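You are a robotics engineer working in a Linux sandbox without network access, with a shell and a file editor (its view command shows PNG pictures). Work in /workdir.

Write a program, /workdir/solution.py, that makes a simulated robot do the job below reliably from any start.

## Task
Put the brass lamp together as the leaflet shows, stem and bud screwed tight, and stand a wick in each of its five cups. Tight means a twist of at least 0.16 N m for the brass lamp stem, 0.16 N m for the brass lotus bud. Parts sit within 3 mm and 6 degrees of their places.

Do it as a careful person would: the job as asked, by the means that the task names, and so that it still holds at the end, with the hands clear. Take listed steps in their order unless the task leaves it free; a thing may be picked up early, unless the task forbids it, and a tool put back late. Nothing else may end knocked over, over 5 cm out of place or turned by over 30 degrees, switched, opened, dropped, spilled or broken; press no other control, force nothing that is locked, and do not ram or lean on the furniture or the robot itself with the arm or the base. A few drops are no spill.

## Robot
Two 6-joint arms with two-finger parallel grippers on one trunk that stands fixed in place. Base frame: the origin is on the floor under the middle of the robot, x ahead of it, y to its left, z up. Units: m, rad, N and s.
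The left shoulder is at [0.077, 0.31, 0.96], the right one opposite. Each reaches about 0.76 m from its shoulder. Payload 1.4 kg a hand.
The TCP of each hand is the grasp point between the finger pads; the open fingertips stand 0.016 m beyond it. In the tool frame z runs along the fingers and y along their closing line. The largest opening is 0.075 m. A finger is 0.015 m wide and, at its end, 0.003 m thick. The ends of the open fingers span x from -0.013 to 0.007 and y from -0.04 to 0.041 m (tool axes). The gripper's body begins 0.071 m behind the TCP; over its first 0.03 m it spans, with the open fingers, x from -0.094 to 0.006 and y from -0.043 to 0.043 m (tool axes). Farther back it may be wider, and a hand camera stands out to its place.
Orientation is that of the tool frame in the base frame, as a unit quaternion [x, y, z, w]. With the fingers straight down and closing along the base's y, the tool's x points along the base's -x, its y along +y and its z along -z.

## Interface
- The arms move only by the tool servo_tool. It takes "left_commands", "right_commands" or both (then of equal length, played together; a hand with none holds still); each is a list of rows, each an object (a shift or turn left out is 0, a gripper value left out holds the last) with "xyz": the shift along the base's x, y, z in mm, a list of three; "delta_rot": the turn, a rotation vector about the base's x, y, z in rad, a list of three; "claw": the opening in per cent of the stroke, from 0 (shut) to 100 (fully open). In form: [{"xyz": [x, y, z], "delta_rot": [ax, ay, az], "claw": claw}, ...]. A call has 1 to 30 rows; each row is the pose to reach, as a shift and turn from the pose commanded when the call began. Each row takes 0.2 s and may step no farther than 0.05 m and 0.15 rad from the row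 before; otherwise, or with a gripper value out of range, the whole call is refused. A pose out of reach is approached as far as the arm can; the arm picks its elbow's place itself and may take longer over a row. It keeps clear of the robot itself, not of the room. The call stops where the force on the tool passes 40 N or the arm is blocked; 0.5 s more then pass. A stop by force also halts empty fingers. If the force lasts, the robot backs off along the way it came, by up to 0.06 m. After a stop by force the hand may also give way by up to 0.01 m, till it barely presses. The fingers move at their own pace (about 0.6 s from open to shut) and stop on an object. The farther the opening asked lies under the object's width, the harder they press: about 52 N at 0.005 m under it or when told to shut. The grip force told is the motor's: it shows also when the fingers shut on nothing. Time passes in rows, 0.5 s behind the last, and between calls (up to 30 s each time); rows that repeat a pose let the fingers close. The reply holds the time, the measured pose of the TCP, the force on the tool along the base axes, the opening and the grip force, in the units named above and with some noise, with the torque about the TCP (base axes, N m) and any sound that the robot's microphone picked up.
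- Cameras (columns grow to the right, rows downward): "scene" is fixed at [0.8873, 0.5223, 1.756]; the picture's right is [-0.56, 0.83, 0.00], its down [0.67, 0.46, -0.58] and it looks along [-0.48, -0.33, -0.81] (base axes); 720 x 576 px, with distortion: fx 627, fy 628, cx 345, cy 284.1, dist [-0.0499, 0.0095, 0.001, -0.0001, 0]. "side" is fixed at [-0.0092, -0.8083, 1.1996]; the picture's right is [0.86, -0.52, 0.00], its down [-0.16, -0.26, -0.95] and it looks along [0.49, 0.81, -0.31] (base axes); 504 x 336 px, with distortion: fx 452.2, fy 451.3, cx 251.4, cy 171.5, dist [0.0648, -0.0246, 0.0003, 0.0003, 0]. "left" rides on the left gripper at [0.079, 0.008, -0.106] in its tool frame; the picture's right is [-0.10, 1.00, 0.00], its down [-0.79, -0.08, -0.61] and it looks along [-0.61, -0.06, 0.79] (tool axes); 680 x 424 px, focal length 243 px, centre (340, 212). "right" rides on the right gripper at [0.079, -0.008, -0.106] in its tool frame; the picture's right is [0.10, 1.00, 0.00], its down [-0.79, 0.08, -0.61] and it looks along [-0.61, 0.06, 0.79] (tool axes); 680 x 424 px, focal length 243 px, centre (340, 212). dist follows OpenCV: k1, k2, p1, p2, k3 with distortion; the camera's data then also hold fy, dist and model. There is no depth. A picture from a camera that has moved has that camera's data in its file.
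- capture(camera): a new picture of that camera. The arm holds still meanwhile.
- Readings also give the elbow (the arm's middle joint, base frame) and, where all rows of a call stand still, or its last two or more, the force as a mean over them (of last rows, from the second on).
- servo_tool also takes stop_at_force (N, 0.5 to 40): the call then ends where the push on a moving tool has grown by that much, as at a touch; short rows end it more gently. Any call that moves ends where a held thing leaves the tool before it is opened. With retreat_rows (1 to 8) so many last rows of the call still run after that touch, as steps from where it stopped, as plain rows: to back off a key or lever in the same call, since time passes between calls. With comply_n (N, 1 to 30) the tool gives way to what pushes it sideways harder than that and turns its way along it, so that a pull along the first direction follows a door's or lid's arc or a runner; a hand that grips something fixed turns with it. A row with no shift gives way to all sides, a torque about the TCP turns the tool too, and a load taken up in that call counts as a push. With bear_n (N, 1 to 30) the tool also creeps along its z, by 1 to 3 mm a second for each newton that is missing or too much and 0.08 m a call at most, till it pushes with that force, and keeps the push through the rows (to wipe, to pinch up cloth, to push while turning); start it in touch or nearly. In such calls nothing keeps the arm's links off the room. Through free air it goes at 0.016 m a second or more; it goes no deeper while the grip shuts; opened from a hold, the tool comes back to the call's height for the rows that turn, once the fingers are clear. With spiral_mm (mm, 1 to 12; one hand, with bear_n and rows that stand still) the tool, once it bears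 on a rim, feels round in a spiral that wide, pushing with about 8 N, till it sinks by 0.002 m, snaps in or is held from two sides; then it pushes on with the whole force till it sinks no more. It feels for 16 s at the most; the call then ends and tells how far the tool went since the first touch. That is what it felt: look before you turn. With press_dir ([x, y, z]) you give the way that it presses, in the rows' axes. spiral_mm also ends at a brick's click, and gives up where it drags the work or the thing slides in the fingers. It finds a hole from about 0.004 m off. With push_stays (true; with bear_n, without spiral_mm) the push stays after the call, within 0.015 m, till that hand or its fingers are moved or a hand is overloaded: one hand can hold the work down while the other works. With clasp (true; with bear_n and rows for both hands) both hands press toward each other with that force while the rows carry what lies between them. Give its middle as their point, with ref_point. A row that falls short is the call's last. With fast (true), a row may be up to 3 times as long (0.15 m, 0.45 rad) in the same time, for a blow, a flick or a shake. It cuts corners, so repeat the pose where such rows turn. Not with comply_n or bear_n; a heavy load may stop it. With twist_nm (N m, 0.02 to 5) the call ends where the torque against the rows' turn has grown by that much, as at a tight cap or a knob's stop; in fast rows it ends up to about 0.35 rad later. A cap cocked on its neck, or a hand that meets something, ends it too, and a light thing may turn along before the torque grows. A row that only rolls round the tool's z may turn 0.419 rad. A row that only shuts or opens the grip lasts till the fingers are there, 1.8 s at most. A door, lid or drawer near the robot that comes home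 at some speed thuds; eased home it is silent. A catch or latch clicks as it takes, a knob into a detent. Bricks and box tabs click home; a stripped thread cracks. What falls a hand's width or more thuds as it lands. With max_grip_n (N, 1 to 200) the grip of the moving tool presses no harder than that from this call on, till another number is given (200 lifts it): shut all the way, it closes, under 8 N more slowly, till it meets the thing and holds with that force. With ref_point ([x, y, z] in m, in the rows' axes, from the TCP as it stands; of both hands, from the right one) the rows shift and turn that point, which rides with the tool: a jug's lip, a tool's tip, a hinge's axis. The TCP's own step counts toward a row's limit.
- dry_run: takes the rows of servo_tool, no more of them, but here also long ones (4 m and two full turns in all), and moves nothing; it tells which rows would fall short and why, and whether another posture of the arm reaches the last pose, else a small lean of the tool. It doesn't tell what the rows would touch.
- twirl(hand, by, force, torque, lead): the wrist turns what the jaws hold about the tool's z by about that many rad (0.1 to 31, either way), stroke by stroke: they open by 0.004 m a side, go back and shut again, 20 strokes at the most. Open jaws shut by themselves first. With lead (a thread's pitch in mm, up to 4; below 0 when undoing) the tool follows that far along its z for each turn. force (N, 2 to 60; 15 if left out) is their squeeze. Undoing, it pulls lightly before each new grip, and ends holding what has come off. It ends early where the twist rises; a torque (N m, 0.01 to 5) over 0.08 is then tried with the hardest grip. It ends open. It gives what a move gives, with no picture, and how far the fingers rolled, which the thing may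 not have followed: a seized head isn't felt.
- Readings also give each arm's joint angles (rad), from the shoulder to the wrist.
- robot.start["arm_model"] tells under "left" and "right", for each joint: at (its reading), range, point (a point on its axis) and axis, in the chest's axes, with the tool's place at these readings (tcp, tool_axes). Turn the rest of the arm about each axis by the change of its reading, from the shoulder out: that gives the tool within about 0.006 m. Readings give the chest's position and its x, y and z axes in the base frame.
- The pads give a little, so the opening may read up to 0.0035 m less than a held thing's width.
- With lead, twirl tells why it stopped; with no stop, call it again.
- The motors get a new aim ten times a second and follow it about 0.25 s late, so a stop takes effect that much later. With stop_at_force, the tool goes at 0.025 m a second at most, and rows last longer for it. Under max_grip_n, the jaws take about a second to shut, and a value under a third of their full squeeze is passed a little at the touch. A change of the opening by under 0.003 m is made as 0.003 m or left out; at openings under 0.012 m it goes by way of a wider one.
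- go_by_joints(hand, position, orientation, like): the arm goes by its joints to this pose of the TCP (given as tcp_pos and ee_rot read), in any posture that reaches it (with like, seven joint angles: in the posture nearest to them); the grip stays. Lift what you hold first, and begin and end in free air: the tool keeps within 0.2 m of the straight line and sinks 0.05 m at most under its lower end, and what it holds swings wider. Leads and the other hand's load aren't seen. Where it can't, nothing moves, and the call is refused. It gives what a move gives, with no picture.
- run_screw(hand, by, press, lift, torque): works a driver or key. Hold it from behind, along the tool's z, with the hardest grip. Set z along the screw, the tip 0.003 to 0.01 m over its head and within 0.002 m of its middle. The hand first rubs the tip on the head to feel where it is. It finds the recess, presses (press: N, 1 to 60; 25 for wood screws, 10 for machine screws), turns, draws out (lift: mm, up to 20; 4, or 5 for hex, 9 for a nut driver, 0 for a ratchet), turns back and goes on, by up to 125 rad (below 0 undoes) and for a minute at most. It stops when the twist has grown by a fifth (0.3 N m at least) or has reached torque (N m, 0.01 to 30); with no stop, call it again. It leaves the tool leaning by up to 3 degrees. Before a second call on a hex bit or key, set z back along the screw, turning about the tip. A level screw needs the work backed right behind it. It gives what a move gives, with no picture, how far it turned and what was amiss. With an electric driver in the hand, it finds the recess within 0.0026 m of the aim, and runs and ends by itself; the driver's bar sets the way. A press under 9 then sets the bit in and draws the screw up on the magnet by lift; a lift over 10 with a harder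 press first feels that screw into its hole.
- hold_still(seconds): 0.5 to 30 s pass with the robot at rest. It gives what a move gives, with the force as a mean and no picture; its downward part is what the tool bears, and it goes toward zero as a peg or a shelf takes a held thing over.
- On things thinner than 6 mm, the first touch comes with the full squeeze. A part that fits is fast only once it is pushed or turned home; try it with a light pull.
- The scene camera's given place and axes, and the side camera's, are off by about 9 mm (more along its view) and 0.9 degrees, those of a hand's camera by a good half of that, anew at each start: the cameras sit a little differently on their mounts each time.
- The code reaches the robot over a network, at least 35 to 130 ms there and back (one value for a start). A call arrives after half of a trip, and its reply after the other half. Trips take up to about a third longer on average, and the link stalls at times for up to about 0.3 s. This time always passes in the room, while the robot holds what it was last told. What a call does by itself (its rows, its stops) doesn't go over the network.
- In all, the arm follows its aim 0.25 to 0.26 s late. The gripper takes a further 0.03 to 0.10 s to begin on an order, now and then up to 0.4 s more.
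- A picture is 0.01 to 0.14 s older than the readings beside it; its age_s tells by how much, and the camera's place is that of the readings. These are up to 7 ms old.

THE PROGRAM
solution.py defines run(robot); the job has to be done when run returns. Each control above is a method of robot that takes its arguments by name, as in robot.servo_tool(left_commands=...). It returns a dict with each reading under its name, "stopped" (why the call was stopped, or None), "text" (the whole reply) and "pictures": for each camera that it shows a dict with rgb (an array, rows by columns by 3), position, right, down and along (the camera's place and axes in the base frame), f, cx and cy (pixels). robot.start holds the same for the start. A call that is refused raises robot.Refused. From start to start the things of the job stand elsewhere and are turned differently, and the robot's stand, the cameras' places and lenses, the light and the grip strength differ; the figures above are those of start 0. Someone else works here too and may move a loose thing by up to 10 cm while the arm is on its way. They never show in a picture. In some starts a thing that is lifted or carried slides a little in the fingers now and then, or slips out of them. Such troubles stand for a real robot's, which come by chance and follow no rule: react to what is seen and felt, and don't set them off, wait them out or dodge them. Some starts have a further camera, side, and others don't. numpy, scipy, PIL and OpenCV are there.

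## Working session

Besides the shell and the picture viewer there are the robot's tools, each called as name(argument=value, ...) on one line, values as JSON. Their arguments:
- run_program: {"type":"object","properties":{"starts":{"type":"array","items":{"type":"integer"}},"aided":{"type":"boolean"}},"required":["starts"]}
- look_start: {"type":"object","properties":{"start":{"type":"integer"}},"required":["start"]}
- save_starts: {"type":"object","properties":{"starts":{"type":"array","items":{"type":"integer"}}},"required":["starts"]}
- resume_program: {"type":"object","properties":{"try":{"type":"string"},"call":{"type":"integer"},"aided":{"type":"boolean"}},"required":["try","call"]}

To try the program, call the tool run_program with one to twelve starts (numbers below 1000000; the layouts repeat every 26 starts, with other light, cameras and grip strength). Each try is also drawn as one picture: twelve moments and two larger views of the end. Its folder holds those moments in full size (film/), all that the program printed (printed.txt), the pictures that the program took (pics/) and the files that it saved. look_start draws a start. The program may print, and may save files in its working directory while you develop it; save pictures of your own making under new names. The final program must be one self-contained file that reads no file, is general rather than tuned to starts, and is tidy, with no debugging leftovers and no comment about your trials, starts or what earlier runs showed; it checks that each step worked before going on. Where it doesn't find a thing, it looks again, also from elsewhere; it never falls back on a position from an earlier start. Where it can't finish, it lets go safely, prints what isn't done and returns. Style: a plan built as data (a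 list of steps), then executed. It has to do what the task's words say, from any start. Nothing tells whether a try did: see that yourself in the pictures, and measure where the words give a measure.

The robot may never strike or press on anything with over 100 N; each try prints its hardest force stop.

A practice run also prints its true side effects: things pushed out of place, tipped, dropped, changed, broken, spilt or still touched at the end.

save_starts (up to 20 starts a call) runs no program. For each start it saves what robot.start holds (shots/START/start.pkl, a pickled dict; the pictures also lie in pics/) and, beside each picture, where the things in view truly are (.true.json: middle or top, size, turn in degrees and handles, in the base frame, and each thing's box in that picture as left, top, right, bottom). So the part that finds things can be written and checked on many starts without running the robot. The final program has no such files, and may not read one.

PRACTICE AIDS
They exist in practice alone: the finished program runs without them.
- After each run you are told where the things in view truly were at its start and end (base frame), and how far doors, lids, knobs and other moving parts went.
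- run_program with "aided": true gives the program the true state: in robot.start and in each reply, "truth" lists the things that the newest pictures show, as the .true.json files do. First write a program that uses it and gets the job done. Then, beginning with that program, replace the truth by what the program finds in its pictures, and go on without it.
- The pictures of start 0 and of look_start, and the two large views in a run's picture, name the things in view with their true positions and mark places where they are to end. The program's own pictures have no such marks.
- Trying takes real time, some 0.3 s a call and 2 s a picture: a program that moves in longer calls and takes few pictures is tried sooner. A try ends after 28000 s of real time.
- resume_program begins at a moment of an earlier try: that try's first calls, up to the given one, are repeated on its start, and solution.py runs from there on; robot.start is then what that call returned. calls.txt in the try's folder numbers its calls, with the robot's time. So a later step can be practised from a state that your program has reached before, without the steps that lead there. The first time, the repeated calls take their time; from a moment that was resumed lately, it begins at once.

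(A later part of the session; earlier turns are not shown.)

```bash
cd /workdir/dev; export OMP_NUM_THREADS=1 OPENBLAS_NUM_THREADS=1; cat pl.py | head -30; grep -m3 "route bud\|gripped bud" /tmp/fake3.txt /tmp/fake4.txt /tmp/fake22.txt /tmp/fake19.txt /tmp/fake0.txt /tmp/fake17.txt /tmp/fake1.txt | cut -c1-150; grep "relay" /tmp/fake{22,19,0,17,1}.txt | cut -c1-150; sed -n '/== 14 /,/== 15 /p;/== 9 /,/== 10 /p' ../layouts.txt | grep "wick\|board" | cut -c1-110
```

```text
from off import *
L,arms,V=load('007_start8');A=list(arms.values())
MATX={}
def scene_of(n,rng):
    T=truth(n);ring=[t for t in T if 'lamp ring' in t[0]][0];yaw=(ring[2]+90)*DEG*(n!=12);stem=[t for t in T if 'lamp stem' in t[0]][0]
    B=shift(*stem[1][:2],BOARD)@turn('z',yaw)@shift(-.07,.115);S=Scene(B,shift(round((B[0,3]+.125-.03)/.05)*.05+.03,B[1,3]));S.parts=[]
    for nm,c,y,t in T:
        sh=[s for k,s in SH.items() if nm.endswith(k) and('lamp' in nm or 'brass' in nm or 'cotton' in nm)]
        if not sh: continue
        sh=sh[0]
        if sh is RING: S.parts.append(Part(sh,shift(*(c-[.0044*np.cos(yaw)*-1,0,.008]))@turn('z',yaw)));continue
        if t<3: S.parts.append(Part(sh,shift(*c)@shift(*-sh.middle)));continue
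        cand=[Part(sh,along(c,(np.sin(t*DEG)*np.cos(h),np.sin(t*DEG)*np.sin(h),np.cos(t*DEG)))@shift(*-sh.middle)) for h in rng.permutation(np.arange(0,360,10))*DEG]
        pen=np.array([min(S.distance(p.skin,S.parts).min(),-.0015) for p in cand]);S.parts.append(cand[pen.argmax()])
    S.mind_leaflet([p for p in S.parts if p.shape is FOOT][0]);return S
def lean(pose,part): l=inverse(part)@pose;return int(round(np.arctan2(-l[2,0],-l[2,2])/DEG))
def one(n,move=None):
    S=scene_of(n,np.random.default_rng(n));g=lambda s:[p for p in S.parts if p.shape is s];foot=g(FOOT)[0];o='%2d'%n;t=time.time()
    if move: o+=move(S,foot)
    def carry(p,goal):
        s=' |'+p.shape.name[0]
        for k in range(3):
            r=plan_route(A,S,p,goal)
            if not np.isfinite(r.cost): s+='!!!';break
            s+=' %s%d%s:%.1f'%(r.arm.name[0].upper(),lean(r.take,p.pose),'ax'*int(r.width>.04),r.cost)
            p.pose=r.goal
            if any(r.goal is q for q in goal): break
        p.pose=goal.pop(int(np.argmin([norm(q[:3,3]-p.pose[:3,3]) for q in goal])));return s
    for sh,h in((DISH,42),(STEM,56),(RING,155),(BUD,171)):
        p=g(sh)[0];o+=carry(p,[foot.pose@shift(z=h*MM)])
/tmp/fake3.txt:route bud right 12.7 [ 0.951 -0.168 -0.259 -0.012  0.002  0.004] 30 
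/tmp/fake3.txt:gripped bud 27.0 [-0. -0. -0. -0.  0. -0.]
/tmp/fake3.txt:route bud right 13.8 [ 0.951 -0.168 -0.259 -0.012  0.002  0.004] 30 
/tmp/fake4.txt:route bud right 11.6 [ 0.766 -0.643 -0.    -0.012  0.005  0.027] 63 relay
/tmp/fake4.txt:gripped bud 53.2 [-0. -0. -0. -0.  0. -0.]
/tmp/fake4.txt:route bud right 1.1 [ 0.663 -0.557 -0.5   -0.007  0.006  0.028] 37 
/tmp/fake22.txt:route bud right 2.5 [ 0.985  0.174  0.    -0.01  -0.002  0.023] 37 
/tmp/fake22.txt:gripped bud 27.0 [-0.  0. -0.  0.  0.  0.]
/tmp/fake19.txt:route bud right 6.8 [ 0.866 -0.    -0.5   -0.01   0.     0.012] 35 relay
/tmp/fake19.txt:gripped bud 27.0 [-0. -0. -0. -0.  0. -0.]
/tmp/fake19.txt:route bud left 1.2 [ 0.866 -0.    -0.5   -0.009  0.     0.028] 37 
/tmp/fake0.txt:route bud right 2.0 [ 1.    -0.     0.    -0.01  -0.     0.023] 37 
/tmp/fake0.txt:gripped bud 27.0 [ 0.  0.  0.  0. -0.  0.]
/tmp/fake17.txt:route bud left 3.9 [ 0.814  0.296 -0.5   -0.012 -0.005  0.026] 37 
/tmp/fake17.txt:gripped bud 27.0 [-0.  0. -0.  0.  0.  0.]
/tmp/fake1.txt:route bud right 3.3 [ 0.94  -0.342  0.    -0.012  0.004  0.023] 37 
/tmp/fake1.txt:gripped bud 27.0 [-0. -0. -0. -0.  0. -0.]
/tmp/fake22.txt:route ring right 5.1 [ 0.255  0.045 -0.966 -0.003 -0.001  0.025] 34 relay
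/tmp/fake22.txt:route wick right 8.6 [ 0.123  0.696 -0.707 -0.001 -0.005  0.022] 24 relay
/tmp/fake19.txt:route bud right 6.8 [ 0.866 -0.    -0.5   -0.01   0.     0.012] 35 relay
/tmp/fake19.txt:route wick right 14.8 [-0.383  0.321 -0.866  0.003 -0.003  0.032] 24 relay
/tmp/fake0.txt:route wick right 8.1 [-0.    -0.    -1.     0.     0.     0.022] 24 relay
/tmp/fake0.txt:route wick right 7.6 [ 0.255  0.045 -0.966 -0.003 -0.     0.022] 24 relay
/tmp/fake17.txt:route wick left 14.0 [ 0.951  0.168  0.259 -0.013 -0.002  0.012] 24 relay
/tmp/fake1.txt:route wick right 10.8 [ 1.    -0.    -0.    -0.011  0.     0.012] 24 relay
   cotton wick            (0.361, -0.21, 0.756) [0.015, 0.015, 0.031] 76.0 99 [0.744, 0.768]
   cotton wick            (0.379, -0.342, 0.766) [0.015, 0.015, 0.031] 88.0 0 [0.75, 0.781]
   cotton wick            (0.461, -0.107, 0.779) [0.015, 0.015, 0.031] -143.0 0 [0.764, 0.795]
   cotton wick            (0.507, -0.141, 0.779) [0.015, 0.015, 0.031] 110.0 0 [0.764, 0.795]
   cotton wick            (0.625, -0.336, 0.768) [0.015, 0.015, 0.031] 74.0 37 [0.75, 0.786]
   lamp parts board       (0.505, -0.195, 0.762) [0.31, 0.23, 0.025] -90.0 0 [0.75, 0.775]
   cotton wick            (0.416, 0.068, 0.779) [0.015, 0.015, 0.031] -8.0 0 [0.764, 0.795]
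   cotton wick            (0.449, 0.085, 0.779) [0.015, 0.015, 0.031] 56.0 0 [0.764, 0.795]
   cotton wick            (0.451, 0.14, 0.779) [0.015, 0.015, 0.031] 62.0 0 [0.764, 0.795]
   cotton wick            (0.558, 0.173, 0.766) [0.015, 0.015, 0.031] -70.0 0 [0.75, 0.781]
   cotton wick            (0.648, -0.015, 0.762) [0.015, 0.015, 0.031] 97.0 94 [0.752, 0.773]
   lamp parts board       (0.511, -0.002, 0.762) [0.31, 0.23, 0.025] -88.0 0 [0.75, 0.775]
```

```bash
cd /workdir && ls dev dev/src runs | head -120 && wc -l dev/src/*
```

```text
dev:
ap.py
axial.py
ba.py
ba0.py
ba1.py
ba2.py
ba3.py
ba_004_start15.pkl
ba_004_start4.pkl
base.py
basin.py
basin2.py
build.py
cal0.py
cal1.py
cal2.py
cal3.py
cal3_007_start14.pkl
cal3_007_start17.pkl
cal3_007_start25.pkl
cal3_007_start5.pkl
cal3_007_start8.pkl
cal3_019_start0.pkl
cal3_019_start1.pkl
cal3_019_start12.pkl
cal3_019_start2.pkl
cal3_019_start20.pkl
cal3_019_start3.pkl
cal3_019_start4.pkl
cal3_019_start6.pkl
cal3_019_start7.pkl
cal3_019_start9.pkl
cal_006_start12.pkl
cal_006_start4.pkl
cal_006_start6.pkl
cal_007_start0.pkl
cal_007_start1.pkl
cal_007_start12.pkl
cal_007_start14.pkl
cal_007_start17.pkl
cal_007_start2.pkl
cal_007_start25.pkl
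cal_007_start3.pkl
cal_007_start5.pkl
cal_007_start7.pkl
cal_007_start8.pkl
cal_007_start9.pkl
det.py
det14.pkl
det3_007_start14.pkl
det3_007_start17.pkl
det3_007_start25.pkl
det3_007_start5.pkl
det3_007_start8.pkl
det3_019_start0.pkl
det3_019_start1.pkl
det3_019_start12.pkl
det3_019_start2.pkl
det3_019_start20.pkl
det3_019_start3.pkl
det3_019_start4.pkl
det3_019_start6.pkl
det3_019_start7.pkl
det3_019_start9.pkl
det_006_start4.pkl
det_006_start6.pkl
det_007_start0.pkl
det_007_start1.pkl
det_007_start12.pkl
det_007_start14.pkl
det_007_start17.pkl
det_007_start2.pkl
det_007_start25.pkl
det_007_start3.pkl
det_007_start5.pkl
det_007_start7.pkl
det_007_start8.pkl
det_007_start9.pkl
dry.py
ed.py
fake.py
fing.py
fing2.py
fing_data.pkl
fing_fit.pkl
fit.py
fit2.py
fric.py
fric2.pkl
fric2.py
fric3.pkl
fric3.py
fric4.py
fric5.py
fric6.py
fric7.py
glob2.py
glob3.py
glob4.py
glob5.py
glob_fit.py
harness.py
held.py
kfit.py
kin.py
lamp.py
lamp_old.py
mk8.py
mont.py
obs_004_start15.pkl
obs_004_start4.pkl
off.py
pba_004_start15.pkl
pba_004_start4.pkl
pl.py
prof.py
prof_bud.pkl
prof_dish.pkl
prof_foot.pkl
   101 dev/src/00_head.py
   223 dev/src/10_arm.py
   148 dev/src/20_view.py
   162 dev/src/30_calibration.py
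   210 dev/src/40_shapes.py
   236 dev/src/50_scene.py
   177 dev/src/60_planning.py
    81 dev/src/65_paths.py
   535 dev/src/70_job.py
  1873 total
```

```bash
cd /workdir/dev && cat src/00_head.py src/10_arm.py
```

```text
"""Assemble the five-wick brass lamp: foot, dish, stem, ring, bud and five wicks.

The arms' readings are some millimetres and degrees off, so each hand first calibrates
itself against the counter with its own camera.  Parts are then found by fitting their
outlines in pictures, looked at again before each grip and in the hand before each
placing, and every step is checked.  Poses are 4x4 matrices in the base frame; units are
m, rad and N.
"""
from contextlib import suppress
from copy import copy
from dataclasses import dataclass
from functools import cache, cached_property
from itertools import combinations

import cv2
import numpy as np
from scipy import linalg, ndimage
from scipy.sparse.csgraph import shortest_path
from scipy.spatial.transform import Rotation

MM, DEG = 1e-3, np.pi / 180
UP = np.array([0.0, 0.0, 1.0])
TABLE, MAT, BOARD = 0.750, 0.756, 0.764  # heights of the counter, the mat and the parts board


class Trouble(Exception):
    """Something did not work out; the step may be tried afresh."""


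def note(*words):
    """Hook for tracing."""


# ---------------------------------------------------------------- geometry

def turn(axis, angle):
    """Pose(s) turned about the x, y or z axis."""
    angle = np.asarray(angle, float)
    i, j = {"x": (1, 2), "y": (2, 0), "z": (0, 1)}[axis]
    pose = np.broadcast_to(np.eye(4), angle.shape + (4, 4)).copy()
    pose[..., i, i] = pose[..., j, j] = np.cos(angle)
    pose[..., j, i], pose[..., i, j] = np.sin(angle), -np.sin(angle)
    return pose


def shift(x=0.0, y=0.0, z=0.0):
    """Pose(s) shifted along the axes."""
    offset = np.stack(np.broadcast_arrays(x, y, z), -1)
    pose = np.broadcast_to(np.eye(4), offset.shape[:-1] + (4, 4)).copy()
    pose[..., :3, 3] = offset
    return pose


def make_pose(position, rotation):
    pose = shift(*np.transpose(position))
    pose[..., :3, :3] = rotation
    return pose


def inverse(pose):
    return np.linalg.inv(pose)


def transform(pose, points):
    return points @ np.swapaxes(pose[..., :3, :3], -1, -2) + (pose[..., None, :3, 3] if pose.ndim > 2 else pose[:3, 3])


def nudged(pose, twist):
    """The pose shifted by twist[:3] and turned about its own origin by twist[3:]; several twists give several poses."""
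    return make_pose(pose[:3, 3] + twist[..., :3], Rotation.from_rotvec(twist[..., 3:]).as_matrix() @ pose[:3, :3])


def twist_between(start, end):
    return np.r_[end[:3, 3] - start[:3, 3], Rotation.from_matrix(end[:3, :3] @ start[:3, :3].T).as_rotvec()]


def straight(start, end, step=25 * MM, turn_step=0.1):
    """Poses along the straight line from start (left out) to end."""
    twist = twist_between(start, end)
    count = int(max(norm(twist[:3]) / step, norm(twist[3:]) / turn_step)) + 1
    return nudged(start, np.linspace(0, twist, count + 1)[1:])


def norm(vectors):
    return np.linalg.norm(vectors, axis=-1)


def unit(vectors):
    return vectors / np.maximum(norm(vectors), 1e-12)[..., None]


def grid(low, high, step):
    return np.stack(np.meshgrid(*(np.arange(a, b + 1e-6, step) for a, b in zip(low, high)), indexing="ij"), -1)


FINGERS_DOWN = turn("y", np.pi)


def tool_pose(x, y, z, yaw=0.0, pitch=0.0, roll=0.0):
    """Fingers down, leaning by pitch toward the heading yaw, rolled about their own line."""
    return shift(x, y, z) @ turn("z", yaw) @ turn("y", -np.asarray(pitch)) @ FINGERS_DOWN @ turn("z", roll)


# ---------------------------------------------------------------- arms

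SHOULDER, UPPER_ARM, FOREARM, WRIST = 0.02, 0.264, (0.245, 0.06), 0.074
TCP_OFFSET = np.array([0.044, 0.0, 0.1663])
ELBOW_BEND = np.arctan2(*FOREARM)
JOINT_ZERO = np.array([0, 0, 1, 1, 1, 0]) * np.pi / 2
JOINT_AXES = [2, 1, 1, 1, 0, 2]
LINK_MASSES = np.array([0.0, 1.2, 1.0, 0.45, 0.4, 0.7])
SAG = np.array([0.0, 0.04, 0.04, 0.33, 0.5, 0.0]) * DEG  # give of each joint per N m
PLAY = np.array([0.15, 0.02, 0.03, 0.03, 0.04, 0.03]) * DEG  # half the backlash
FRICTION = np.array([(4.9, 3.3, 3.5, 4.8, 5.8, 6.5), (0, 1.05, 1.0, 4.0, 9.0, 0)]) * 1e-3  # lag behind the aim, and more per N m
DROOP = np.array([0.0, 1.8, 2.7, -0.9, 0.0, 0.0]) * 1e-3  # where a joint would rest beside its aim without friction
STIFFNESS = np.array([80.0, 80.0, 80.0, 10.0, 10.0, 10.0])  # N m / rad
STAND_LEAN = turn("y", -0.65 * DEG)  # the readings leave it out
MAX_OPENING = 0.075


class Arm:
    """One arm: its kinematics, its calibration, and moves given in true poses."""

    def __init__(self, robot, name):
        self.robot, self.name = robot, name
        self.side = 1 if name == "left" else -1
        self.base = np.array([0.06, 0.3 * self.side, 0.96])
        self.stand = shift(*self.base) @ STAND_LEAN
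        self.signs = np.array([-self.side, 1, 1, 1, self.side, -self.side])
        model = robot.start["arm_model"][name]
        limits = (np.delete(model["range"], 2, 0) - JOINT_ZERO[:, None]) * self.signs[:, None]
        self.low, self.high = limits.min(1), limits.max(1)
        self.low[2] = 0.15 - ELBOW_BEND
        self.offset, self.play, self.motors = np.zeros(6), np.zeros(6), None
        self.burden, self.burden_point = np.zeros(6), np.zeros(3)  # the wrench on the hand, and where in the tool frame
        self.held = None  # the part in the hand, with its pose in the tool frame
        self.take_reading(robot.start)
        self.aim, self.moves_since_stop = self.motors.copy(), 50
        camera = self.picture = robot.start["pictures"][name]
        axes = Rotation.from_matrix(np.array([camera["right"], camera["down"], camera["along"]]).T)
        self.mount = inverse(self.as_read(self.motors)) @ make_pose(camera["position"], axes.as_matrix())

    def frames(self, joints):
        """The frames of the six links and of the tool."""
        a = np.moveaxis(joints, -1, 0)
        links = [self.stand @ turn("z", a[0]), shift(SHOULDER) @ turn("y", a[1]),
                 shift(z=UPPER_ARM) @ turn("y", a[2]), shift(FOREARM[0], 0, FOREARM[1]) @ turn("y", a[3]),
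                 shift(z=-WRIST) @ turn("x", a[4]), FINGERS_DOWN @ turn("z", a[5]), shift(*TCP_OFFSET)]
        for i in range(1, 7):
            links[i] = links[i - 1] @ links[i]
        return links

    def forward(self, joints):
        return self.frames(joints)[-1]

    def as_read(self, motors):
        return shift(*self.base) @ inverse(self.stand) @ self.forward(motors)

    def backward(self, poses):
        """Joint angles for tool poses, and how far they stay inside their limits (below 0: out of reach)."""
        poses = inverse(self.stand) @ poses
        wrist = poses[..., :3, 3] - poses[..., :3, :3] @ TCP_OFFSET
        heading = np.arctan2(wrist[..., 1], wrist[..., 0])
        rest = turn("z", -heading) @ poses
        pitch = np.arctan2(-rest[..., 0, 2], -rest[..., 2, 2])
        out = norm(wrist[..., :2]) - SHOULDER + WRIST * np.sin(pitch)
        rise = wrist[..., 2] + WRIST * np.cos(pitch)
        forearm = np.hypot(*FOREARM)
        cosine = (out ** 2 + rise ** 2 - UPPER_ARM ** 2 - forearm ** 2) / (2 * UPPER_ARM * forearm)
        bend = np.arccos(np.clip(cosine, -1, 1))
        shoulder = np.arctan2(out, rise) - np.arctan2(forearm * np.sin(bend), UPPER_ARM + forearm * np.cos(bend))
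        elbow = bend - ELBOW_BEND
        joints = np.stack([heading, shoulder, elbow, pitch - shoulder - elbow,
                           np.arcsin(np.clip(rest[..., 1, 2], -1, 1)),
                           np.arctan2(rest[..., 1, 0], rest[..., 1, 1])], -1)
        slack = np.minimum(joints - self.offset - self.low, self.high - joints + self.offset).min(-1)
        return joints, slack

    def jacobian(self, joints, point=None):
        """Shift of a point on the hand (the TCP if none is given) and turn of the hand, per joint."""
        frames = self.frames(joints)
        point = frames[-1][:3, 3] if point is None else point
        axes = np.array([frame[:3, k] for frame, k in zip(frames, JOINT_AXES)])
        pivots = np.array([frame[:3, 3] for frame in frames[:6]])
        return np.vstack([np.cross(axes, point - pivots).T, axes.T])

    def torques(self, joints):
        """What each joint bears of the links' weight and of the burden."""
        frames = self.frames(joints)
        pivots = np.array([frame[:3, 3] for frame in frames[:6]])
        centres = [pivots[0], pivots[1:3].mean(0), pivots[2:4].mean(0), pivots[4], pivots[4] + 0.035 * frames[5][:3, 2],
                   transform(frames[6], np.array([-0.04, 0, -0.09]))]
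        weights = -9.8 * LINK_MASSES[:, None] * UP
        return self.strain(joints) + [np.cross(centres[j:] - pivots[j], weights[j:]).sum(0) @ frames[j][:3, JOINT_AXES[j]] for j in range(6)]

    def give(self, joints):
        """How far beside its aim each motor would come to rest, and by how much friction makes it stop short of that."""
        return self.strain(joints) / STIFFNESS + DROOP, FRICTION[0] + FRICTION[1] * abs(self.torques(joints))

    def strain(self, joints):
        """The torques that the burden puts on the joints."""
        return self.burden @ self.jacobian(joints, transform(self.forward(joints), self.burden_point))

    def take_reading(self, reply):
        motors = (np.delete(reply[self.name + "_joint angles"], 2) - JOINT_ZERO) * self.signs
        slope = self.jacobian(motors)[:3]
        miss = reply[self.name + "_tcp_pos"] - self.as_read(motors)[:3, 3]
        motors += slope.T @ np.linalg.solve(slope @ slope.T + 0.01 * np.eye(3), miss)
        if self.motors is not None:
            self.pass_through(motors)
        self.motors = motors
        self.width = reply[self.name + "_grip_width"]
        self.force = np.array(reply[self.name + "_ft_force"])
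        self.moment = np.array(reply[self.name + "_moment"])

    def pass_through(self, motors):
        """Follow the backlash while the motors go to these angles."""
        self.play = np.clip(self.play - (motors - self.motors), -PLAY, PLAY)
        self.motors = motors

    @property
    def joints(self):
        return self.motors + self.offset + SAG * self.torques(self.motors) + self.play

    @property
    def pose(self):
        return self.forward(self.joints)

    def send(self, aims, opening=None, **options):
        """Play joint aims as servo rows, in as many calls as it takes."""
        aims, claw = list(aims), {} if opening is None else {"claw": float(np.clip(100 * opening / MAX_OPENING, 0, 100))}
        while aims:
            start, batch, twists = self.as_read(self.aim), [self.aim], [np.zeros(6)]
            while aims and len(batch) <= 30 and norm(twists[-1][3:]) < 2:
                twist = twist_between(start, self.as_read(aims[0]))
                if (norm((twist - twists[-1]).reshape(2, 3)) > (0.048, 0.145)).any():
                    aims.insert(0, (batch[-1] + aims[0]) / 2)
                else:
                    batch.append(aims.pop(0))
                    twists.append(twist)
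            rows = [{"xyz": (twist[:3] / MM).tolist(), "delta_rot": twist[3:].tolist(), **claw} for twist in twists[1:]]
            try:
                reply = self.robot.servo_tool(**{self.name + "_commands": rows}, **options)
            except self.robot.Refused as refusal:
                raise Trouble(f"a move was refused: {refusal}") from refusal
            stop = reply["stopped"] or next((text for key, text in reply.items() if "out of reach" in key), None)
            for aim in [] if stop else batch[1:-1]:
                beside, lag = self.give(aim)
                self.pass_through(np.clip(self.motors, aim + beside - lag, aim + beside + lag))
            self.aim = batch[-1]
            self.take_reading(reply)
            if stop:
                self.aim, self.moves_since_stop = self.motors.copy(), 0
                raise Trouble(f"the arm was stopped: {stop}")

    def trim(self, way):
        """A stop leaves the commanded pose a little unsure; learn it from where a free move has ended."""
        self.moves_since_stop += 1
        beside, lag = self.give(self.motors)
        surplus = self.motors - self.aim - beside + np.sign(way) * lag
        self.aim = self.aim + (abs(way) > 0.05) * np.clip(surplus, -0.02, 0.02) / self.moves_since_stop

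    def aims_for(self, path):
        """Motor aims that take the links through these true joint angles in spite of friction and play."""
        aims, before = [], self.joints
        for joints in path:
            way, motors = np.clip((joints - before) / 0.7e-3, -1, 1), joints - self.offset
            beside, lag = self.give(motors)
            aims.append(motors - SAG * self.torques(motors) - beside + way * (lag + PLAY) - (1 - abs(way)) * self.play)
            before = joints
        return aims

    def run(self, path, opening=None):
        """Move through these true joint angles."""
        aims = self.aims_for(path)
        self.send(aims + aims[-1:], opening)

    def follow(self, poses):
        path, slack = self.backward(np.asarray(poses))
        if slack.min() < -0.02:
            raise Trouble("a pose is out of reach")
        self.run(path)

    def withdraw(self, goal):
        """Go straight toward the goal, as far as the joints allow."""
        path, slack = self.backward(straight(self.pose, goal, 7 * MM))
        within = np.minimum.accumulate(slack) > min(slack[0], 0.02) - 0.01
        self.run(path[within])

    def approach(self, goal, back):
        """Come straight onto the goal from this far back, again if need be; gives the pose that had to be asked for."""
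        asked, way = goal, unit(back)
        for _ in range(3):
            start = shift(*back) @ asked
            self.follow([*straight(self.pose, start, 10 * MM), *straight(start, asked, 4 * MM)])
            miss = twist_between(self.pose, goal)
            note("approach", (miss * 1e3).round(1))
            if norm(miss[:3]) > 9 * MM:
                raise Trouble("the hand is blocked")
            miss[:3] -= way * (way @ miss[:3]) / 2  # along the way, friction makes the stop partly a matter of chance
            asked, back = nudged(asked, miss), way * 24 * MM
            if norm(miss[:3]) < 0.9 * MM:
                break
        return asked

    def placing(self, goal):
        """The tool pose that brings the held part's axis onto the goal's with the least turn."""
        held = self.pose @ self.held.pose
        swing = Rotation.align_vectors(goal[:3, 2], held[:3, 2])[0].as_matrix()
        return make_pose(goal[:3, 3], swing @ held[:3, :3]) @ inverse(self.held.pose)

    def grip(self, opening, force=200):
        self.send([self.aim], opening, max_grip_n=force)

    def bear(self, weight, opening=None):
        """Brace the arm, where it is, for this downward force on the hand; then open the hand, if asked."""
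        self.burden = np.r_[-weight * UP, 0, 0, 0]
        self.send([self.motors - self.give(self.motors)[0]])
        if opening:
            self.grip(opening)

    def look(self):
        self.picture = self.robot.capture(camera=self.name)["pictures"][self.name]
        return View(self, self.picture)
```

```bash
cd /workdir/dev && cat src/20_view.py src/40_shapes.py
```

```text
# ---------------------------------------------------------------- pictures

# The right gripper in its tool frame, in mm; the left one mirrors it.  On a finger, y counts
# outward from the pad.
FINGER_TIP = [(7, 0, 16), (7, 2.5, 16), (-7, 0, 16), (-7, 2.5, 16), (-14, 0, 10), (7, 7.8, -13), (7, 0, -13), (-29, 0, -13)]
FINGER_ROOT = [(7, 7.8, -13), (7, 0, -13), (-29, 0, -13), (7, 24.5, -54), (7, 25, -72), (7, 0, -72), (-62, 0, -66),
               (-62, 25, -72)]
CARRIAGE = [(x, y, z) for x in (7, -30) for y in (25, -43) for z in (-64, -74)]
HOUSING = [(x, y, z) for x in (6, -94) for y in (43, -43) for z in (-71, -135)]
FINGER_EDGES = [((-17.0, 0.95, 6), (-37.4, 0.95, -26), (-1, 0, 1)),  # from, to, outward
                ((6.65, 4.25, 6), (6.75, 8.1, -15), (0, 1, 0)),
                ((6.9, 11.8, -23), (7.05, 21.75, -47), (0, 1, 0))]
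CARRIAGE_EDGE = ((6.75, -24, -64.25), (6.75, -36, -64.25), (0, 0, 1))
SPOT = 4.0  # pixels: the radius of the round spots that are sought at each level of shrinking


def on_finger(points, finger, opening):
    """Tool-frame places of points that ride on the finger at +y (1) or -y (-1)."""
    return (np.asarray(points, float) * MM + (0, opening / 2, 0)) * (1, finger, 1)


def smooth(image, sigma):
    return cv2.GaussianBlur(image.astype(np.float32), (0, 0), sigma)


def sample(image, pixels):
    """The image's values between its pixels."""
    flat = np.asarray(pixels, np.float32).reshape(-1, 2)
    grid = np.pad(flat, ((0, -len(flat) % 512 + 512), (0, 0))).reshape(-1, 512, 2)
    values = cv2.remap(image, grid, None, cv2.INTER_LINEAR, borderMode=cv2.BORDER_REPLICATE)
    return values.reshape((-1,) + image.shape[2:])[:len(flat)].reshape(np.shape(pixels)[:-1] + image.shape[2:])


def paint_hull(mask, pixels, value=1):
    corners = cv2.convexHull(np.int32(np.clip(pixels, -2000, 2000).reshape(-1, 2) * 8))
    cv2.fillConvexPoly(mask, corners, value, cv2.LINE_8, 3)


def peaks(curves):
    """Place (in samples) and height of each curve's highest point."""
    rows, top = np.arange(len(curves)), curves[:, 1:-1].argmax(1) + 1
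    left, middle, right = (curves[rows, top + k] for k in (-1, 0, 1))
    return top + np.clip(0.5 * (left - right) / np.minimum(left - 2 * middle + right, -1e-9), -1, 1), middle


class View:
    """A hand camera's picture together with the state of the arm that took it."""

    def __init__(self, arm, picture):
        self.arm, self.rgb, self.width = arm, np.asarray(picture["rgb"]), arm.width
        self.lens = np.array([[picture["f"], 0, picture["cx"] - 0.5], [0, picture["f"], picture["cy"] - 0.5], [0, 0, 1]])
        self.reading = arm.joints - arm.offset
        self.tweak, self.spots, self.held = np.zeros(6), {}, arm.held
        self.slip, self.anchor = np.zeros(3), None
        self.update()

    def as_from(self, joints):
        """The same picture, as if the arm had stood at these angles."""
        view = copy(self)
        view.reading = joints - self.arm.offset
        view.update()
        return view

    def update(self):
        """Take over the arm's present calibration."""
        self.joints = self.reading + self.arm.offset + self.tweak
        self.tool = shift(*-self.slip) @ self.arm.forward(self.joints)
        self.camera = self.tool @ self.arm.mount
        self.eye, self.matrix = self.camera[:3, 3], self.lens @ inverse(self.camera)[:3]
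        self.load = [self.held.moved(self.tool)] if self.held else []

    def align(self, slip, anchor):
        """Move the view, which saw a thing shifted by slip, so that it agrees with the anchor."""
        self.slip, self.anchor = self.slip + slip, anchor
        self.update()

    def leeway(self, other):
        """How unsure this view's place is if the other's is taken as right; those of the calibration agree well."""
        apart = norm(self.joints - other.joints) if self.arm is other.arm else 1.0
        return 0.3 * MM + (0 if self.tweak.any() or self.anchor is other else 1.2 * MM * min(apart / 0.6, 1))

    def project(self, points):
        """Pixels of points in the base frame; those behind the camera land outside the picture."""
        local = points @ self.matrix[:, :3].T + self.matrix[:, 3]
        return np.where(local[..., 2:] > 0.005, local[..., :2] / np.maximum(local[..., 2:], 0.005), -999)

    def silhouette(self, *bodies):
        """Mask of convex bodies given in the tool frame."""
        mask = np.zeros(self.rgb.shape[:2], np.uint8)
        for body in bodies:
            paint_hull(mask, self.project(transform(self.tool, body)))
        return mask

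    def finger_mask(self, finger):
        return self.silhouette(*(on_finger(body, finger, self.width) for body in (FINGER_TIP, FINGER_ROOT)))

    @cached_property
    def clear(self):
        """1 where the picture shows something else than the gripper."""
        gripper = self.silhouette(on_finger(CARRIAGE, self.arm.side, self.width), np.array(HOUSING) * MM)
        mask = 1 - cv2.dilate(gripper | self.finger_mask(1) | self.finger_mask(-1), np.ones((5, 5)))
        return np.pad(mask[2:-2, 2:-2], 2)

    def shows(self, pixels):
        return sample(self.clear, np.round(pixels)) > 0

    @cached_property
    def colour(self):
        """Log colours with the grey gripper taken as neutral: brightness, redness and yellowness."""
        grey = np.median(self.rgb[-60:, 260:420], (0, 1)) + 6
        red, green, blue = np.moveaxis(np.log((smooth(self.rgb, 0.6) + 6) / grey), 2, 0)
        return np.dstack([(red + green + blue) / 3, red - green, green - blue]).astype(np.float32)

    @cached_property
    def tones(self):
        """The same as plain differences, whose edges lie where the picture's do."""
        grey = np.median(self.rgb[-60:, 260:420], (0, 1))
        red, green, blue = np.moveaxis(smooth(self.rgb, 0.7) / grey, 2, 0)
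        return np.dstack([(red + green + blue) / 3, red - green, green - blue]).astype(np.float32)

    @cached_property
    def likeness(self):
        """How much each pixel has the colour of cotton, and of brass."""
        bright, red, yellow = np.moveaxis(self.colour, 2, 0)
        ramp = lambda values, low, high: np.float32(np.clip((values - low) / (high - low), 0, 1))
        return ramp(yellow, 0.38, 0.22) * ramp(red, -0.2, -0.08) * ramp(bright, -0.2, 0.2), ramp(yellow, 0.3, 0.5) * ramp(red, -0.05, 0.05)

    def on_sphere(self, rays, level):
        """Pixels in the shrunk stereographic picture, where balls look round right to the edge."""
        return (2 * self.lens[0, 0] * rays[:, :2] / (norm(rays) + rays[:, 2])[:, None] + (260, 190)) * 2 ** (-level / 2)

    def roundness(self, level, brass):
        """At each pixel of that picture, how far edges go round it and the colour within is right."""
        if (level, brass) not in self.spots:
            shrink = 2 ** (level / 2)
            flat = (np.dstack(np.meshgrid(np.arange(0, 520, shrink), np.arange(0, 380, shrink))) - (260, 190)) / (2 * self.lens[0, 0])
            pixels = 2 * flat / np.maximum(1 - (flat ** 2).sum(2, keepdims=True), 0.1) * self.lens[0, 0] + self.lens[:2, 2]
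            redraw = lambda image: sample(smooth(image, 0.5 * shrink), pixels)
            colour = redraw(self.colour) * np.float32((0.5, 0.5, 1) if brass else (1, 2, 2))
            slopes = cv2.Sobel(colour, -1, 1, 0) / 8 + 1j * cv2.Sobel(colour, -1, 0, 1) / 8
            edges = (slopes ** 2).sum(2) / ((abs(slopes) ** 2).sum(2) + (0.05 if brass else 0.025) ** 2)
            offsets = np.arange(-6, 7) + 1j * np.arange(-6, 7)[:, None] + 1e-9
            ring = np.exp(-(abs(offsets) - SPOT) ** 2) * (offsets / abs(offsets)) ** 2
            response = sum(cv2.filter2D(np.float32(part(edges)), -1, part(ring)) for part in (np.real, np.imag)) / abs(ring).sum()
            self.spots[level, brass] = np.float32(response * smooth(redraw(self.likeness[brass]), SPOT / 2.5))
        return self.spots[level, brass]


# ---------------------------------------------------------------- the parts' shapes

class Lathe:
    """A round body, from its profile: (radius, height) in mm, from the bottom over the side to the top."""
    GRAIN, RIM = 0.5 * MM, 90 * MM

    def __init__(self, *profile):
        self.profile = np.array(profile, float) * MM
        section = np.vstack([self.profile, (self.profile * (-1, 1))[::-1]]) if self.profile[0, 0] == 0 else self.profile
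        inside = np.zeros(np.int32((self.profile.max(0) + 2 * self.RIM) / self.GRAIN)[::-1], np.uint8)
        cv2.fillPoly(inside, [np.int32((section + self.RIM) / self.GRAIN * 8)], 1, cv2.LINE_8, 3)
        self.gaps = np.float32(self.GRAIN * (ndimage.distance_transform_edt(1 - inside) - ndimage.distance_transform_edt(inside)))
        runs = np.diff(self.profile, axis=0)
        self.lengths, self.normals = norm(runs), unit(runs)[:, ::-1] * (1, -1)

    def distance(self, points):
        x, y, z = np.moveaxis(points, -1, 0)
        return sample(self.gaps, (np.stack([np.hypot(x, y), z], -1) + self.RIM) / self.GRAIN)

    @staticmethod
    def place(sections, angles):
        return np.c_[sections[:, 0] * np.cos(angles), sections[:, 0] * np.sin(angles), sections[:, 1]]

    def stations(self, spacing):
        """Points along the profile, with the normals there."""
        counts = np.maximum(np.round(self.lengths / spacing), 1).astype(int)
        runs = np.repeat(np.arange(len(counts)), counts)
        shares = np.concatenate([(np.arange(count) + 0.5) / count for count in counts])[:, None]
        return self.profile[runs] * (1 - shares) + self.profile[runs + 1] * shares, self.normals[runs]

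    @staticmethod
    def round_about(radii, spacing):
        """Numbers of circles and angles on them, evenly spaced."""
        counts = np.ceil(2 * np.pi * radii / spacing).astype(int)
        return np.repeat(np.arange(len(radii)), counts), np.concatenate([np.arange(count) * 2 * np.pi / max(count, 1) for count in counts])

    def skin(self, spacing):
        sections, _ = self.stations(spacing)
        circles, angles = self.round_about(sections[:, 0], spacing)
        return self.place(sections[circles], angles)

    def outline(self, eye, spacing):
        """Points where the surface turns away from the eye, and the surface's normals there."""
        x, y, height = eye
        away, bearing = np.hypot(x, y), np.arctan2(y, x)
        sections, normals = self.stations(spacing)
        cosines = (sections[:, 0] * normals[:, 0] - normals[:, 1] * (height - sections[:, 1])) / (normals[:, 0] * away + 1e-12)
        flank = (abs(cosines) < 1) & (normals[:, 0] > 0)
        swings = np.arccos(cosines[flank])
        circles, angles = self.round_about(self.profile[1:-1, 0], spacing)
        rims, below, above = self.profile[1:-1][circles], self.normals[:-1][circles], self.normals[1:][circles]
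        sight = np.c_[away * np.cos(angles), np.full(len(angles), height)] - rims
        lower, upper = (sight * below).sum(1), (sight * above).sum(1)
        edge = (lower * upper < 0) & (below[:, 0] * above[:, 1] > below[:, 1] * above[:, 0])
        blend = unit(below * abs(upper)[:, None] + above * abs(lower)[:, None])
        angles = bearing + np.r_[swings, -swings, angles[edge]]
        return (self.place(np.r_[sections[flank], sections[flank], rims[edge]], angles),
                self.place(np.r_[normals[flank], normals[flank], blend[edge]], angles))


class Shape:
    """A kind of part, made of round bodies at their poses.  Its frame lies in the middle of its underside."""

    def __init__(self, name, bodies, core, weight=0.0, width=0.0, holds=(), brass=True):
        self.name, self.weight, self.width, self.brass = name, weight, width * MM, brass
        self.bodies = bodies if isinstance(bodies, list) else [(bodies, np.eye(4))]
        self.core_radius, self.core = np.array(core) * MM  # its roundest feature, and how high that lies
        self.holds = np.array(holds) * MM  # where the pads may take it: height, how far the tips reach beyond, and opening
        self.skin = np.concatenate([transform(pose, body.skin(6 * MM)) for body, pose in self.bodies])
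        self.height = max(pose[2, 3] + pose[2, 2] * body.profile[:, 1].max() for body, pose in self.bodies)
        self.radius, self.middle = norm(self.skin[:, :2]).max(), np.array([0, 0, self.height / 2])
        self.reach = norm(self.skin - self.middle).max()

    def distance(self, points):
        return np.min([body.distance((points - pose[:3, 3]) @ pose[:3, :3]) for body, pose in self.bodies], 0)

    def outline(self, eye, spacing):
        pieces = [(body.outline((eye - pose[:3, 3]) @ pose[:3, :3], spacing), pose) for body, pose in self.bodies]
        return (np.concatenate([transform(pose, points) for (points, _), pose in pieces]),
                np.concatenate([normals @ pose[:3, :3].T for (_, normals), pose in pieces]))


CUPS = turn("z", np.arange(5) * 72 * DEG) @ shift(46 * MM)
FOOT = Shape("foot", Lathe((0, 0), (58, 0), (58, 6), (51, 7), (45, 9.5), (41.4, 19.4), (32, 24.7), (18.3, 30.8), (10.5, 33), (10, 37),
                           (15, 39), (14.5, 42), (3.6, 42), (3.6, 68), (0, 68)), core=(55, 8), weight=11.0, width=7.5, holds=[(58, 10, 18)])
DISH = Shape("dish", Lathe((5, 0), (45.3, 0), (53.4, 5.7), (59.9, 9.6), (59.3, 11.3), (52, 7.5), (44, 3), (13, 3), (12.2, 14), (5, 14), (5, 0)),
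             core=(56, 10), weight=1.55, width=25, holds=[(9.5, 4.5, 35), (11.5, 4.5, 35), (11.5, 3, 35)])
STEM = Shape("stem", Lathe((0, 0), (12.8, 0), (12.7, 11.2), (8.2, 16.1), (8, 21.7), (11.6, 26.4), (13.1, 34.6), (13.4, 44.5), (10.3, 55.7),
                           (7.3, 71.3), (7.9, 76.4), (11, 79.2), (7.2, 82.2), (7.2, 86.8), (11.7, 96), (12, 99), (3.6, 99), (3.6, 127), (0, 127)),
             core=(14, 42), weight=2.8, width=26, holds=[(94, 14, 36), (40, 12, 36)])
HUB = Lathe((4.4, 0), (11.8, 0), (11.8, 16), (4.4, 16), (4.4, 0))
CUP = Lathe((0, 0), (9.6, 0), (11.7, 3.5), (13.8, 9.4), (12, 9.4), (9, 2.5), (0, 2.5))
SPOKE = Lathe((0, 0), (3.3, 0), (3.3, 26), (0, 26))
RING = Shape("ring", [(HUB, np.eye(4))] + [(CUP, cup) for cup in CUPS]
             + [(SPOKE, cup @ shift(-11 * MM, 0, 1.9 * MM) @ turn("y", -90 * DEG)) for cup in CUPS],
             core=(13, 8), weight=1.05, width=24, holds=[(11.5, 5, 34), (13.5, 4.5, 34)])
BUD = Shape("bud", Lathe((0, 0), (11.9, 0), (11.9, 4), (7.8, 8), (11.9, 13.3), (13.6, 18.5), (13.8, 27), (10.5, 35.6), (4.8, 44.4), (0, 53.2)),
            core=(14, 22), weight=1.0, width=27,
            holds=[(23, 10, 37), (23, 6, 37), (23, 3, 37), (23, 1.5, 37), (7, 5, 35), (5, 4, 30)])
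WICK = Shape("wick", Lathe((0, 0), (5.9, 0), (7.2, 3.2), (7.3, 9), (6.9, 13.6), (3.3, 20.6), (1.7, 25.5), (0.8, 31), (0, 31)),
             core=(7.7, 9), weight=0.0, width=14.5, brass=False,
             holds=[(11.5, 5, 24), (12, 3, 24), (13, 1.5, 24), (17, 1.2, 24), (14, 3, 20)])


@dataclass(eq=False)
class Part:
    shape: Shape
    pose: np.ndarray
    match: float = 0.0  # the share of its outline that the last pictures bore out
    slips: np.ndarray = None  # how far each of them saw it shifted
    tries: int = 0

    @property
    def middle(self):
        return transform(self.pose, self.shape.middle)

    @property
    def reach(self):
        return self.shape.reach

    @property
    def brass(self):
        return self.shape.brass

    @property
    def skin(self):
        return transform(self.pose, self.shape.skin)

    @property
    def tilt(self):
        return np.arccos(np.clip(self.pose[2, 2], -1, 1))

    def distance(self, points):
        return self.shape.distance(transform(inverse(self.pose), points))

    def overlaps(self, other):
        depth = lambda a, b: -a.distance(np.r_[b.skin, [transform(b.pose, b.shape.core * UP)]]).min()
        return max(depth(self, other), depth(other, self)) > 4.5 * MM

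    def moved(self, by):
        return Part(self.shape, by @ self.pose, self.match)


STANDING = np.r_[10 * MM, 10 * MM, 1.5 * MM, 0.004, 0.004, 0.2]  # doubts about a part's place and turn
ANYHOW = np.r_[10 * MM, 10 * MM, 10 * MM, 0.4, 0.4, 0.4]


def visible_outline(part, view, others=()):
    """The outline's points in the view, their pixels, the outward direction there, and how well each should show."""
    eye = transform(inverse(part.pose), view.eye)
    away = norm(eye - part.shape.middle)
    points, normals = part.shape.outline(eye, max(1.5 * MM, 3 * away / view.lens[0, 0], part.shape.radius / 16))
    points, normals = transform(part.pose, points), normals @ part.pose[:3, :3].T
    pixels, outward = view.project(points), unit(normals @ view.camera[:3, :2])
    steps = np.r_[np.geomspace(2 * MM, max(away - 0.04, 0.05), 40), -np.geomspace(2 * MM, 0.2, 20)]
    sight = (points + 0.8 * MM * normals)[:, None] + unit(view.eye - points)[:, None] * steps[:, None]
    worth = 1.0 * (view.shows(pixels + 2 * outward) & view.shows(pixels - 2 * outward) & (sight[:, 0, 2] > TABLE + 0.5 * MM))
    for thing in (part, *others, *(held for held in view.load if held.shape is not part.shape)):
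        if norm(np.cross(thing.middle - view.eye, unit(part.middle - view.eye))) < thing.reach + part.reach:
            seen = worth > 0
            met = thing.distance(sight[seen]) < np.maximum(0.05 * abs(steps) - 1.5 * MM, 0)
            alike = met[:, 40:].any(1) & (thing.brass == part.brass)
            worth[seen] = np.minimum(worth[seen], np.where(met[:, :40].any(1), 0, np.where(alike, 0.2, 1)))
    seen = worth > 0
    return points[seen], pixels[seen], outward[seen], worth[seen], worth.sum() / max(len(seen), 1)


def find_edges(view, pixels, outward, reach, brass):
    """How far along the outward direction the picture's edge lies, and how plain it is."""
    steps = np.arange(-reach - 1, reach + 1.1, 0.5)
    across = sample(view.tones, pixels[:, None] + steps[:, None] * outward[:, None])
    change = (across[:, :-2] - across[:, 2:]) / (across[..., :1].mean(1, keepdims=True) + 0.3)
    if brass:
        strength = np.hypot(0.3 * change[..., 0], np.maximum(change[..., 2] + 0.5 * change[..., 1], 0))
    else:
        strength = norm(change * (1, 2, 2))
    place, height = peaks(strength * (1 - 0.5 * (steps[1:-1] / (reach + 0.5)) ** 2))
    return steps[1] + place / 2, height


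def fit_outline(part, views, doubt, others=(), reaches=(5, 3, 2, 2)):
    """Move the part, within the doubt about its middle and its turn, till its outline lies on the views' edges.

    The doubt is given by six spreads along the base's axes, or by six rows that are spreads in any direction.
    Each view may see the part shifted a little, the more so the less it is like the last one.
    """
    centred = shift(*part.shape.middle)
    spreads = np.diag(doubt) if doubt.ndim == 1 else doubt
    start, prior, slips = part.pose @ centred, np.linalg.inv(spreads.T @ spreads), np.zeros((len(views), 3))
    for reach in reaches:
        weights, pull, hits, count, fits = prior, -prior @ twist_between(start, part.pose @ centred), 0, 0, []
        for view, slip in zip(views, slips):
            points, pixels, outward, worth, _ = visible_outline(part.moved(shift(*slip)), view, others)
            if len(points) < 6:
                continue
            miss, plain = find_edges(view, pixels, outward, reach, part.shape.brass)
            push = np.array([((view.project(points + 1e-5 * e) - pixels) * outward).sum(1) / 1e-5 for e in np.eye(3)]).T
            slope = np.c_[push, np.cross(points - slip - part.middle, push)]
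            weighted = slope.T * worth * np.minimum(plain / 0.04, 1) ** 2 / (1 + (2.5 * miss / reach) ** 2) ** 2 / 0.5 ** 2
            own, own_pull, leeway = weighted @ slope, weighted @ (miss + push @ slip), view.leeway(views[-1])
            give = np.linalg.inv(own[:3, :3] + np.eye(3) / leeway ** 2)
            weights, pull = weights + own - own[:, :3] @ give @ own[:3], pull + own_pull - own[:, :3] @ give @ own_pull[:3]
            fits.append((slip, give @ own_pull[:3], give @ own[:3], 2 * leeway))
            hits, count = hits + worth @ (np.minimum(plain / 0.04, 1) * np.clip(2 - abs(miss) / 0.7, 0, 1)), count + worth.sum()
        step = np.linalg.solve(weights, pull)
        for slip, wanted, follows, most in fits:
            slip[:] = unit(wanted - follows @ step) * min(norm(wanted - follows @ step), most)
        part.pose, part.match, part.slips = nudged(part.pose @ centred, step) @ inverse(centred), hits / (count + 4), slips
```

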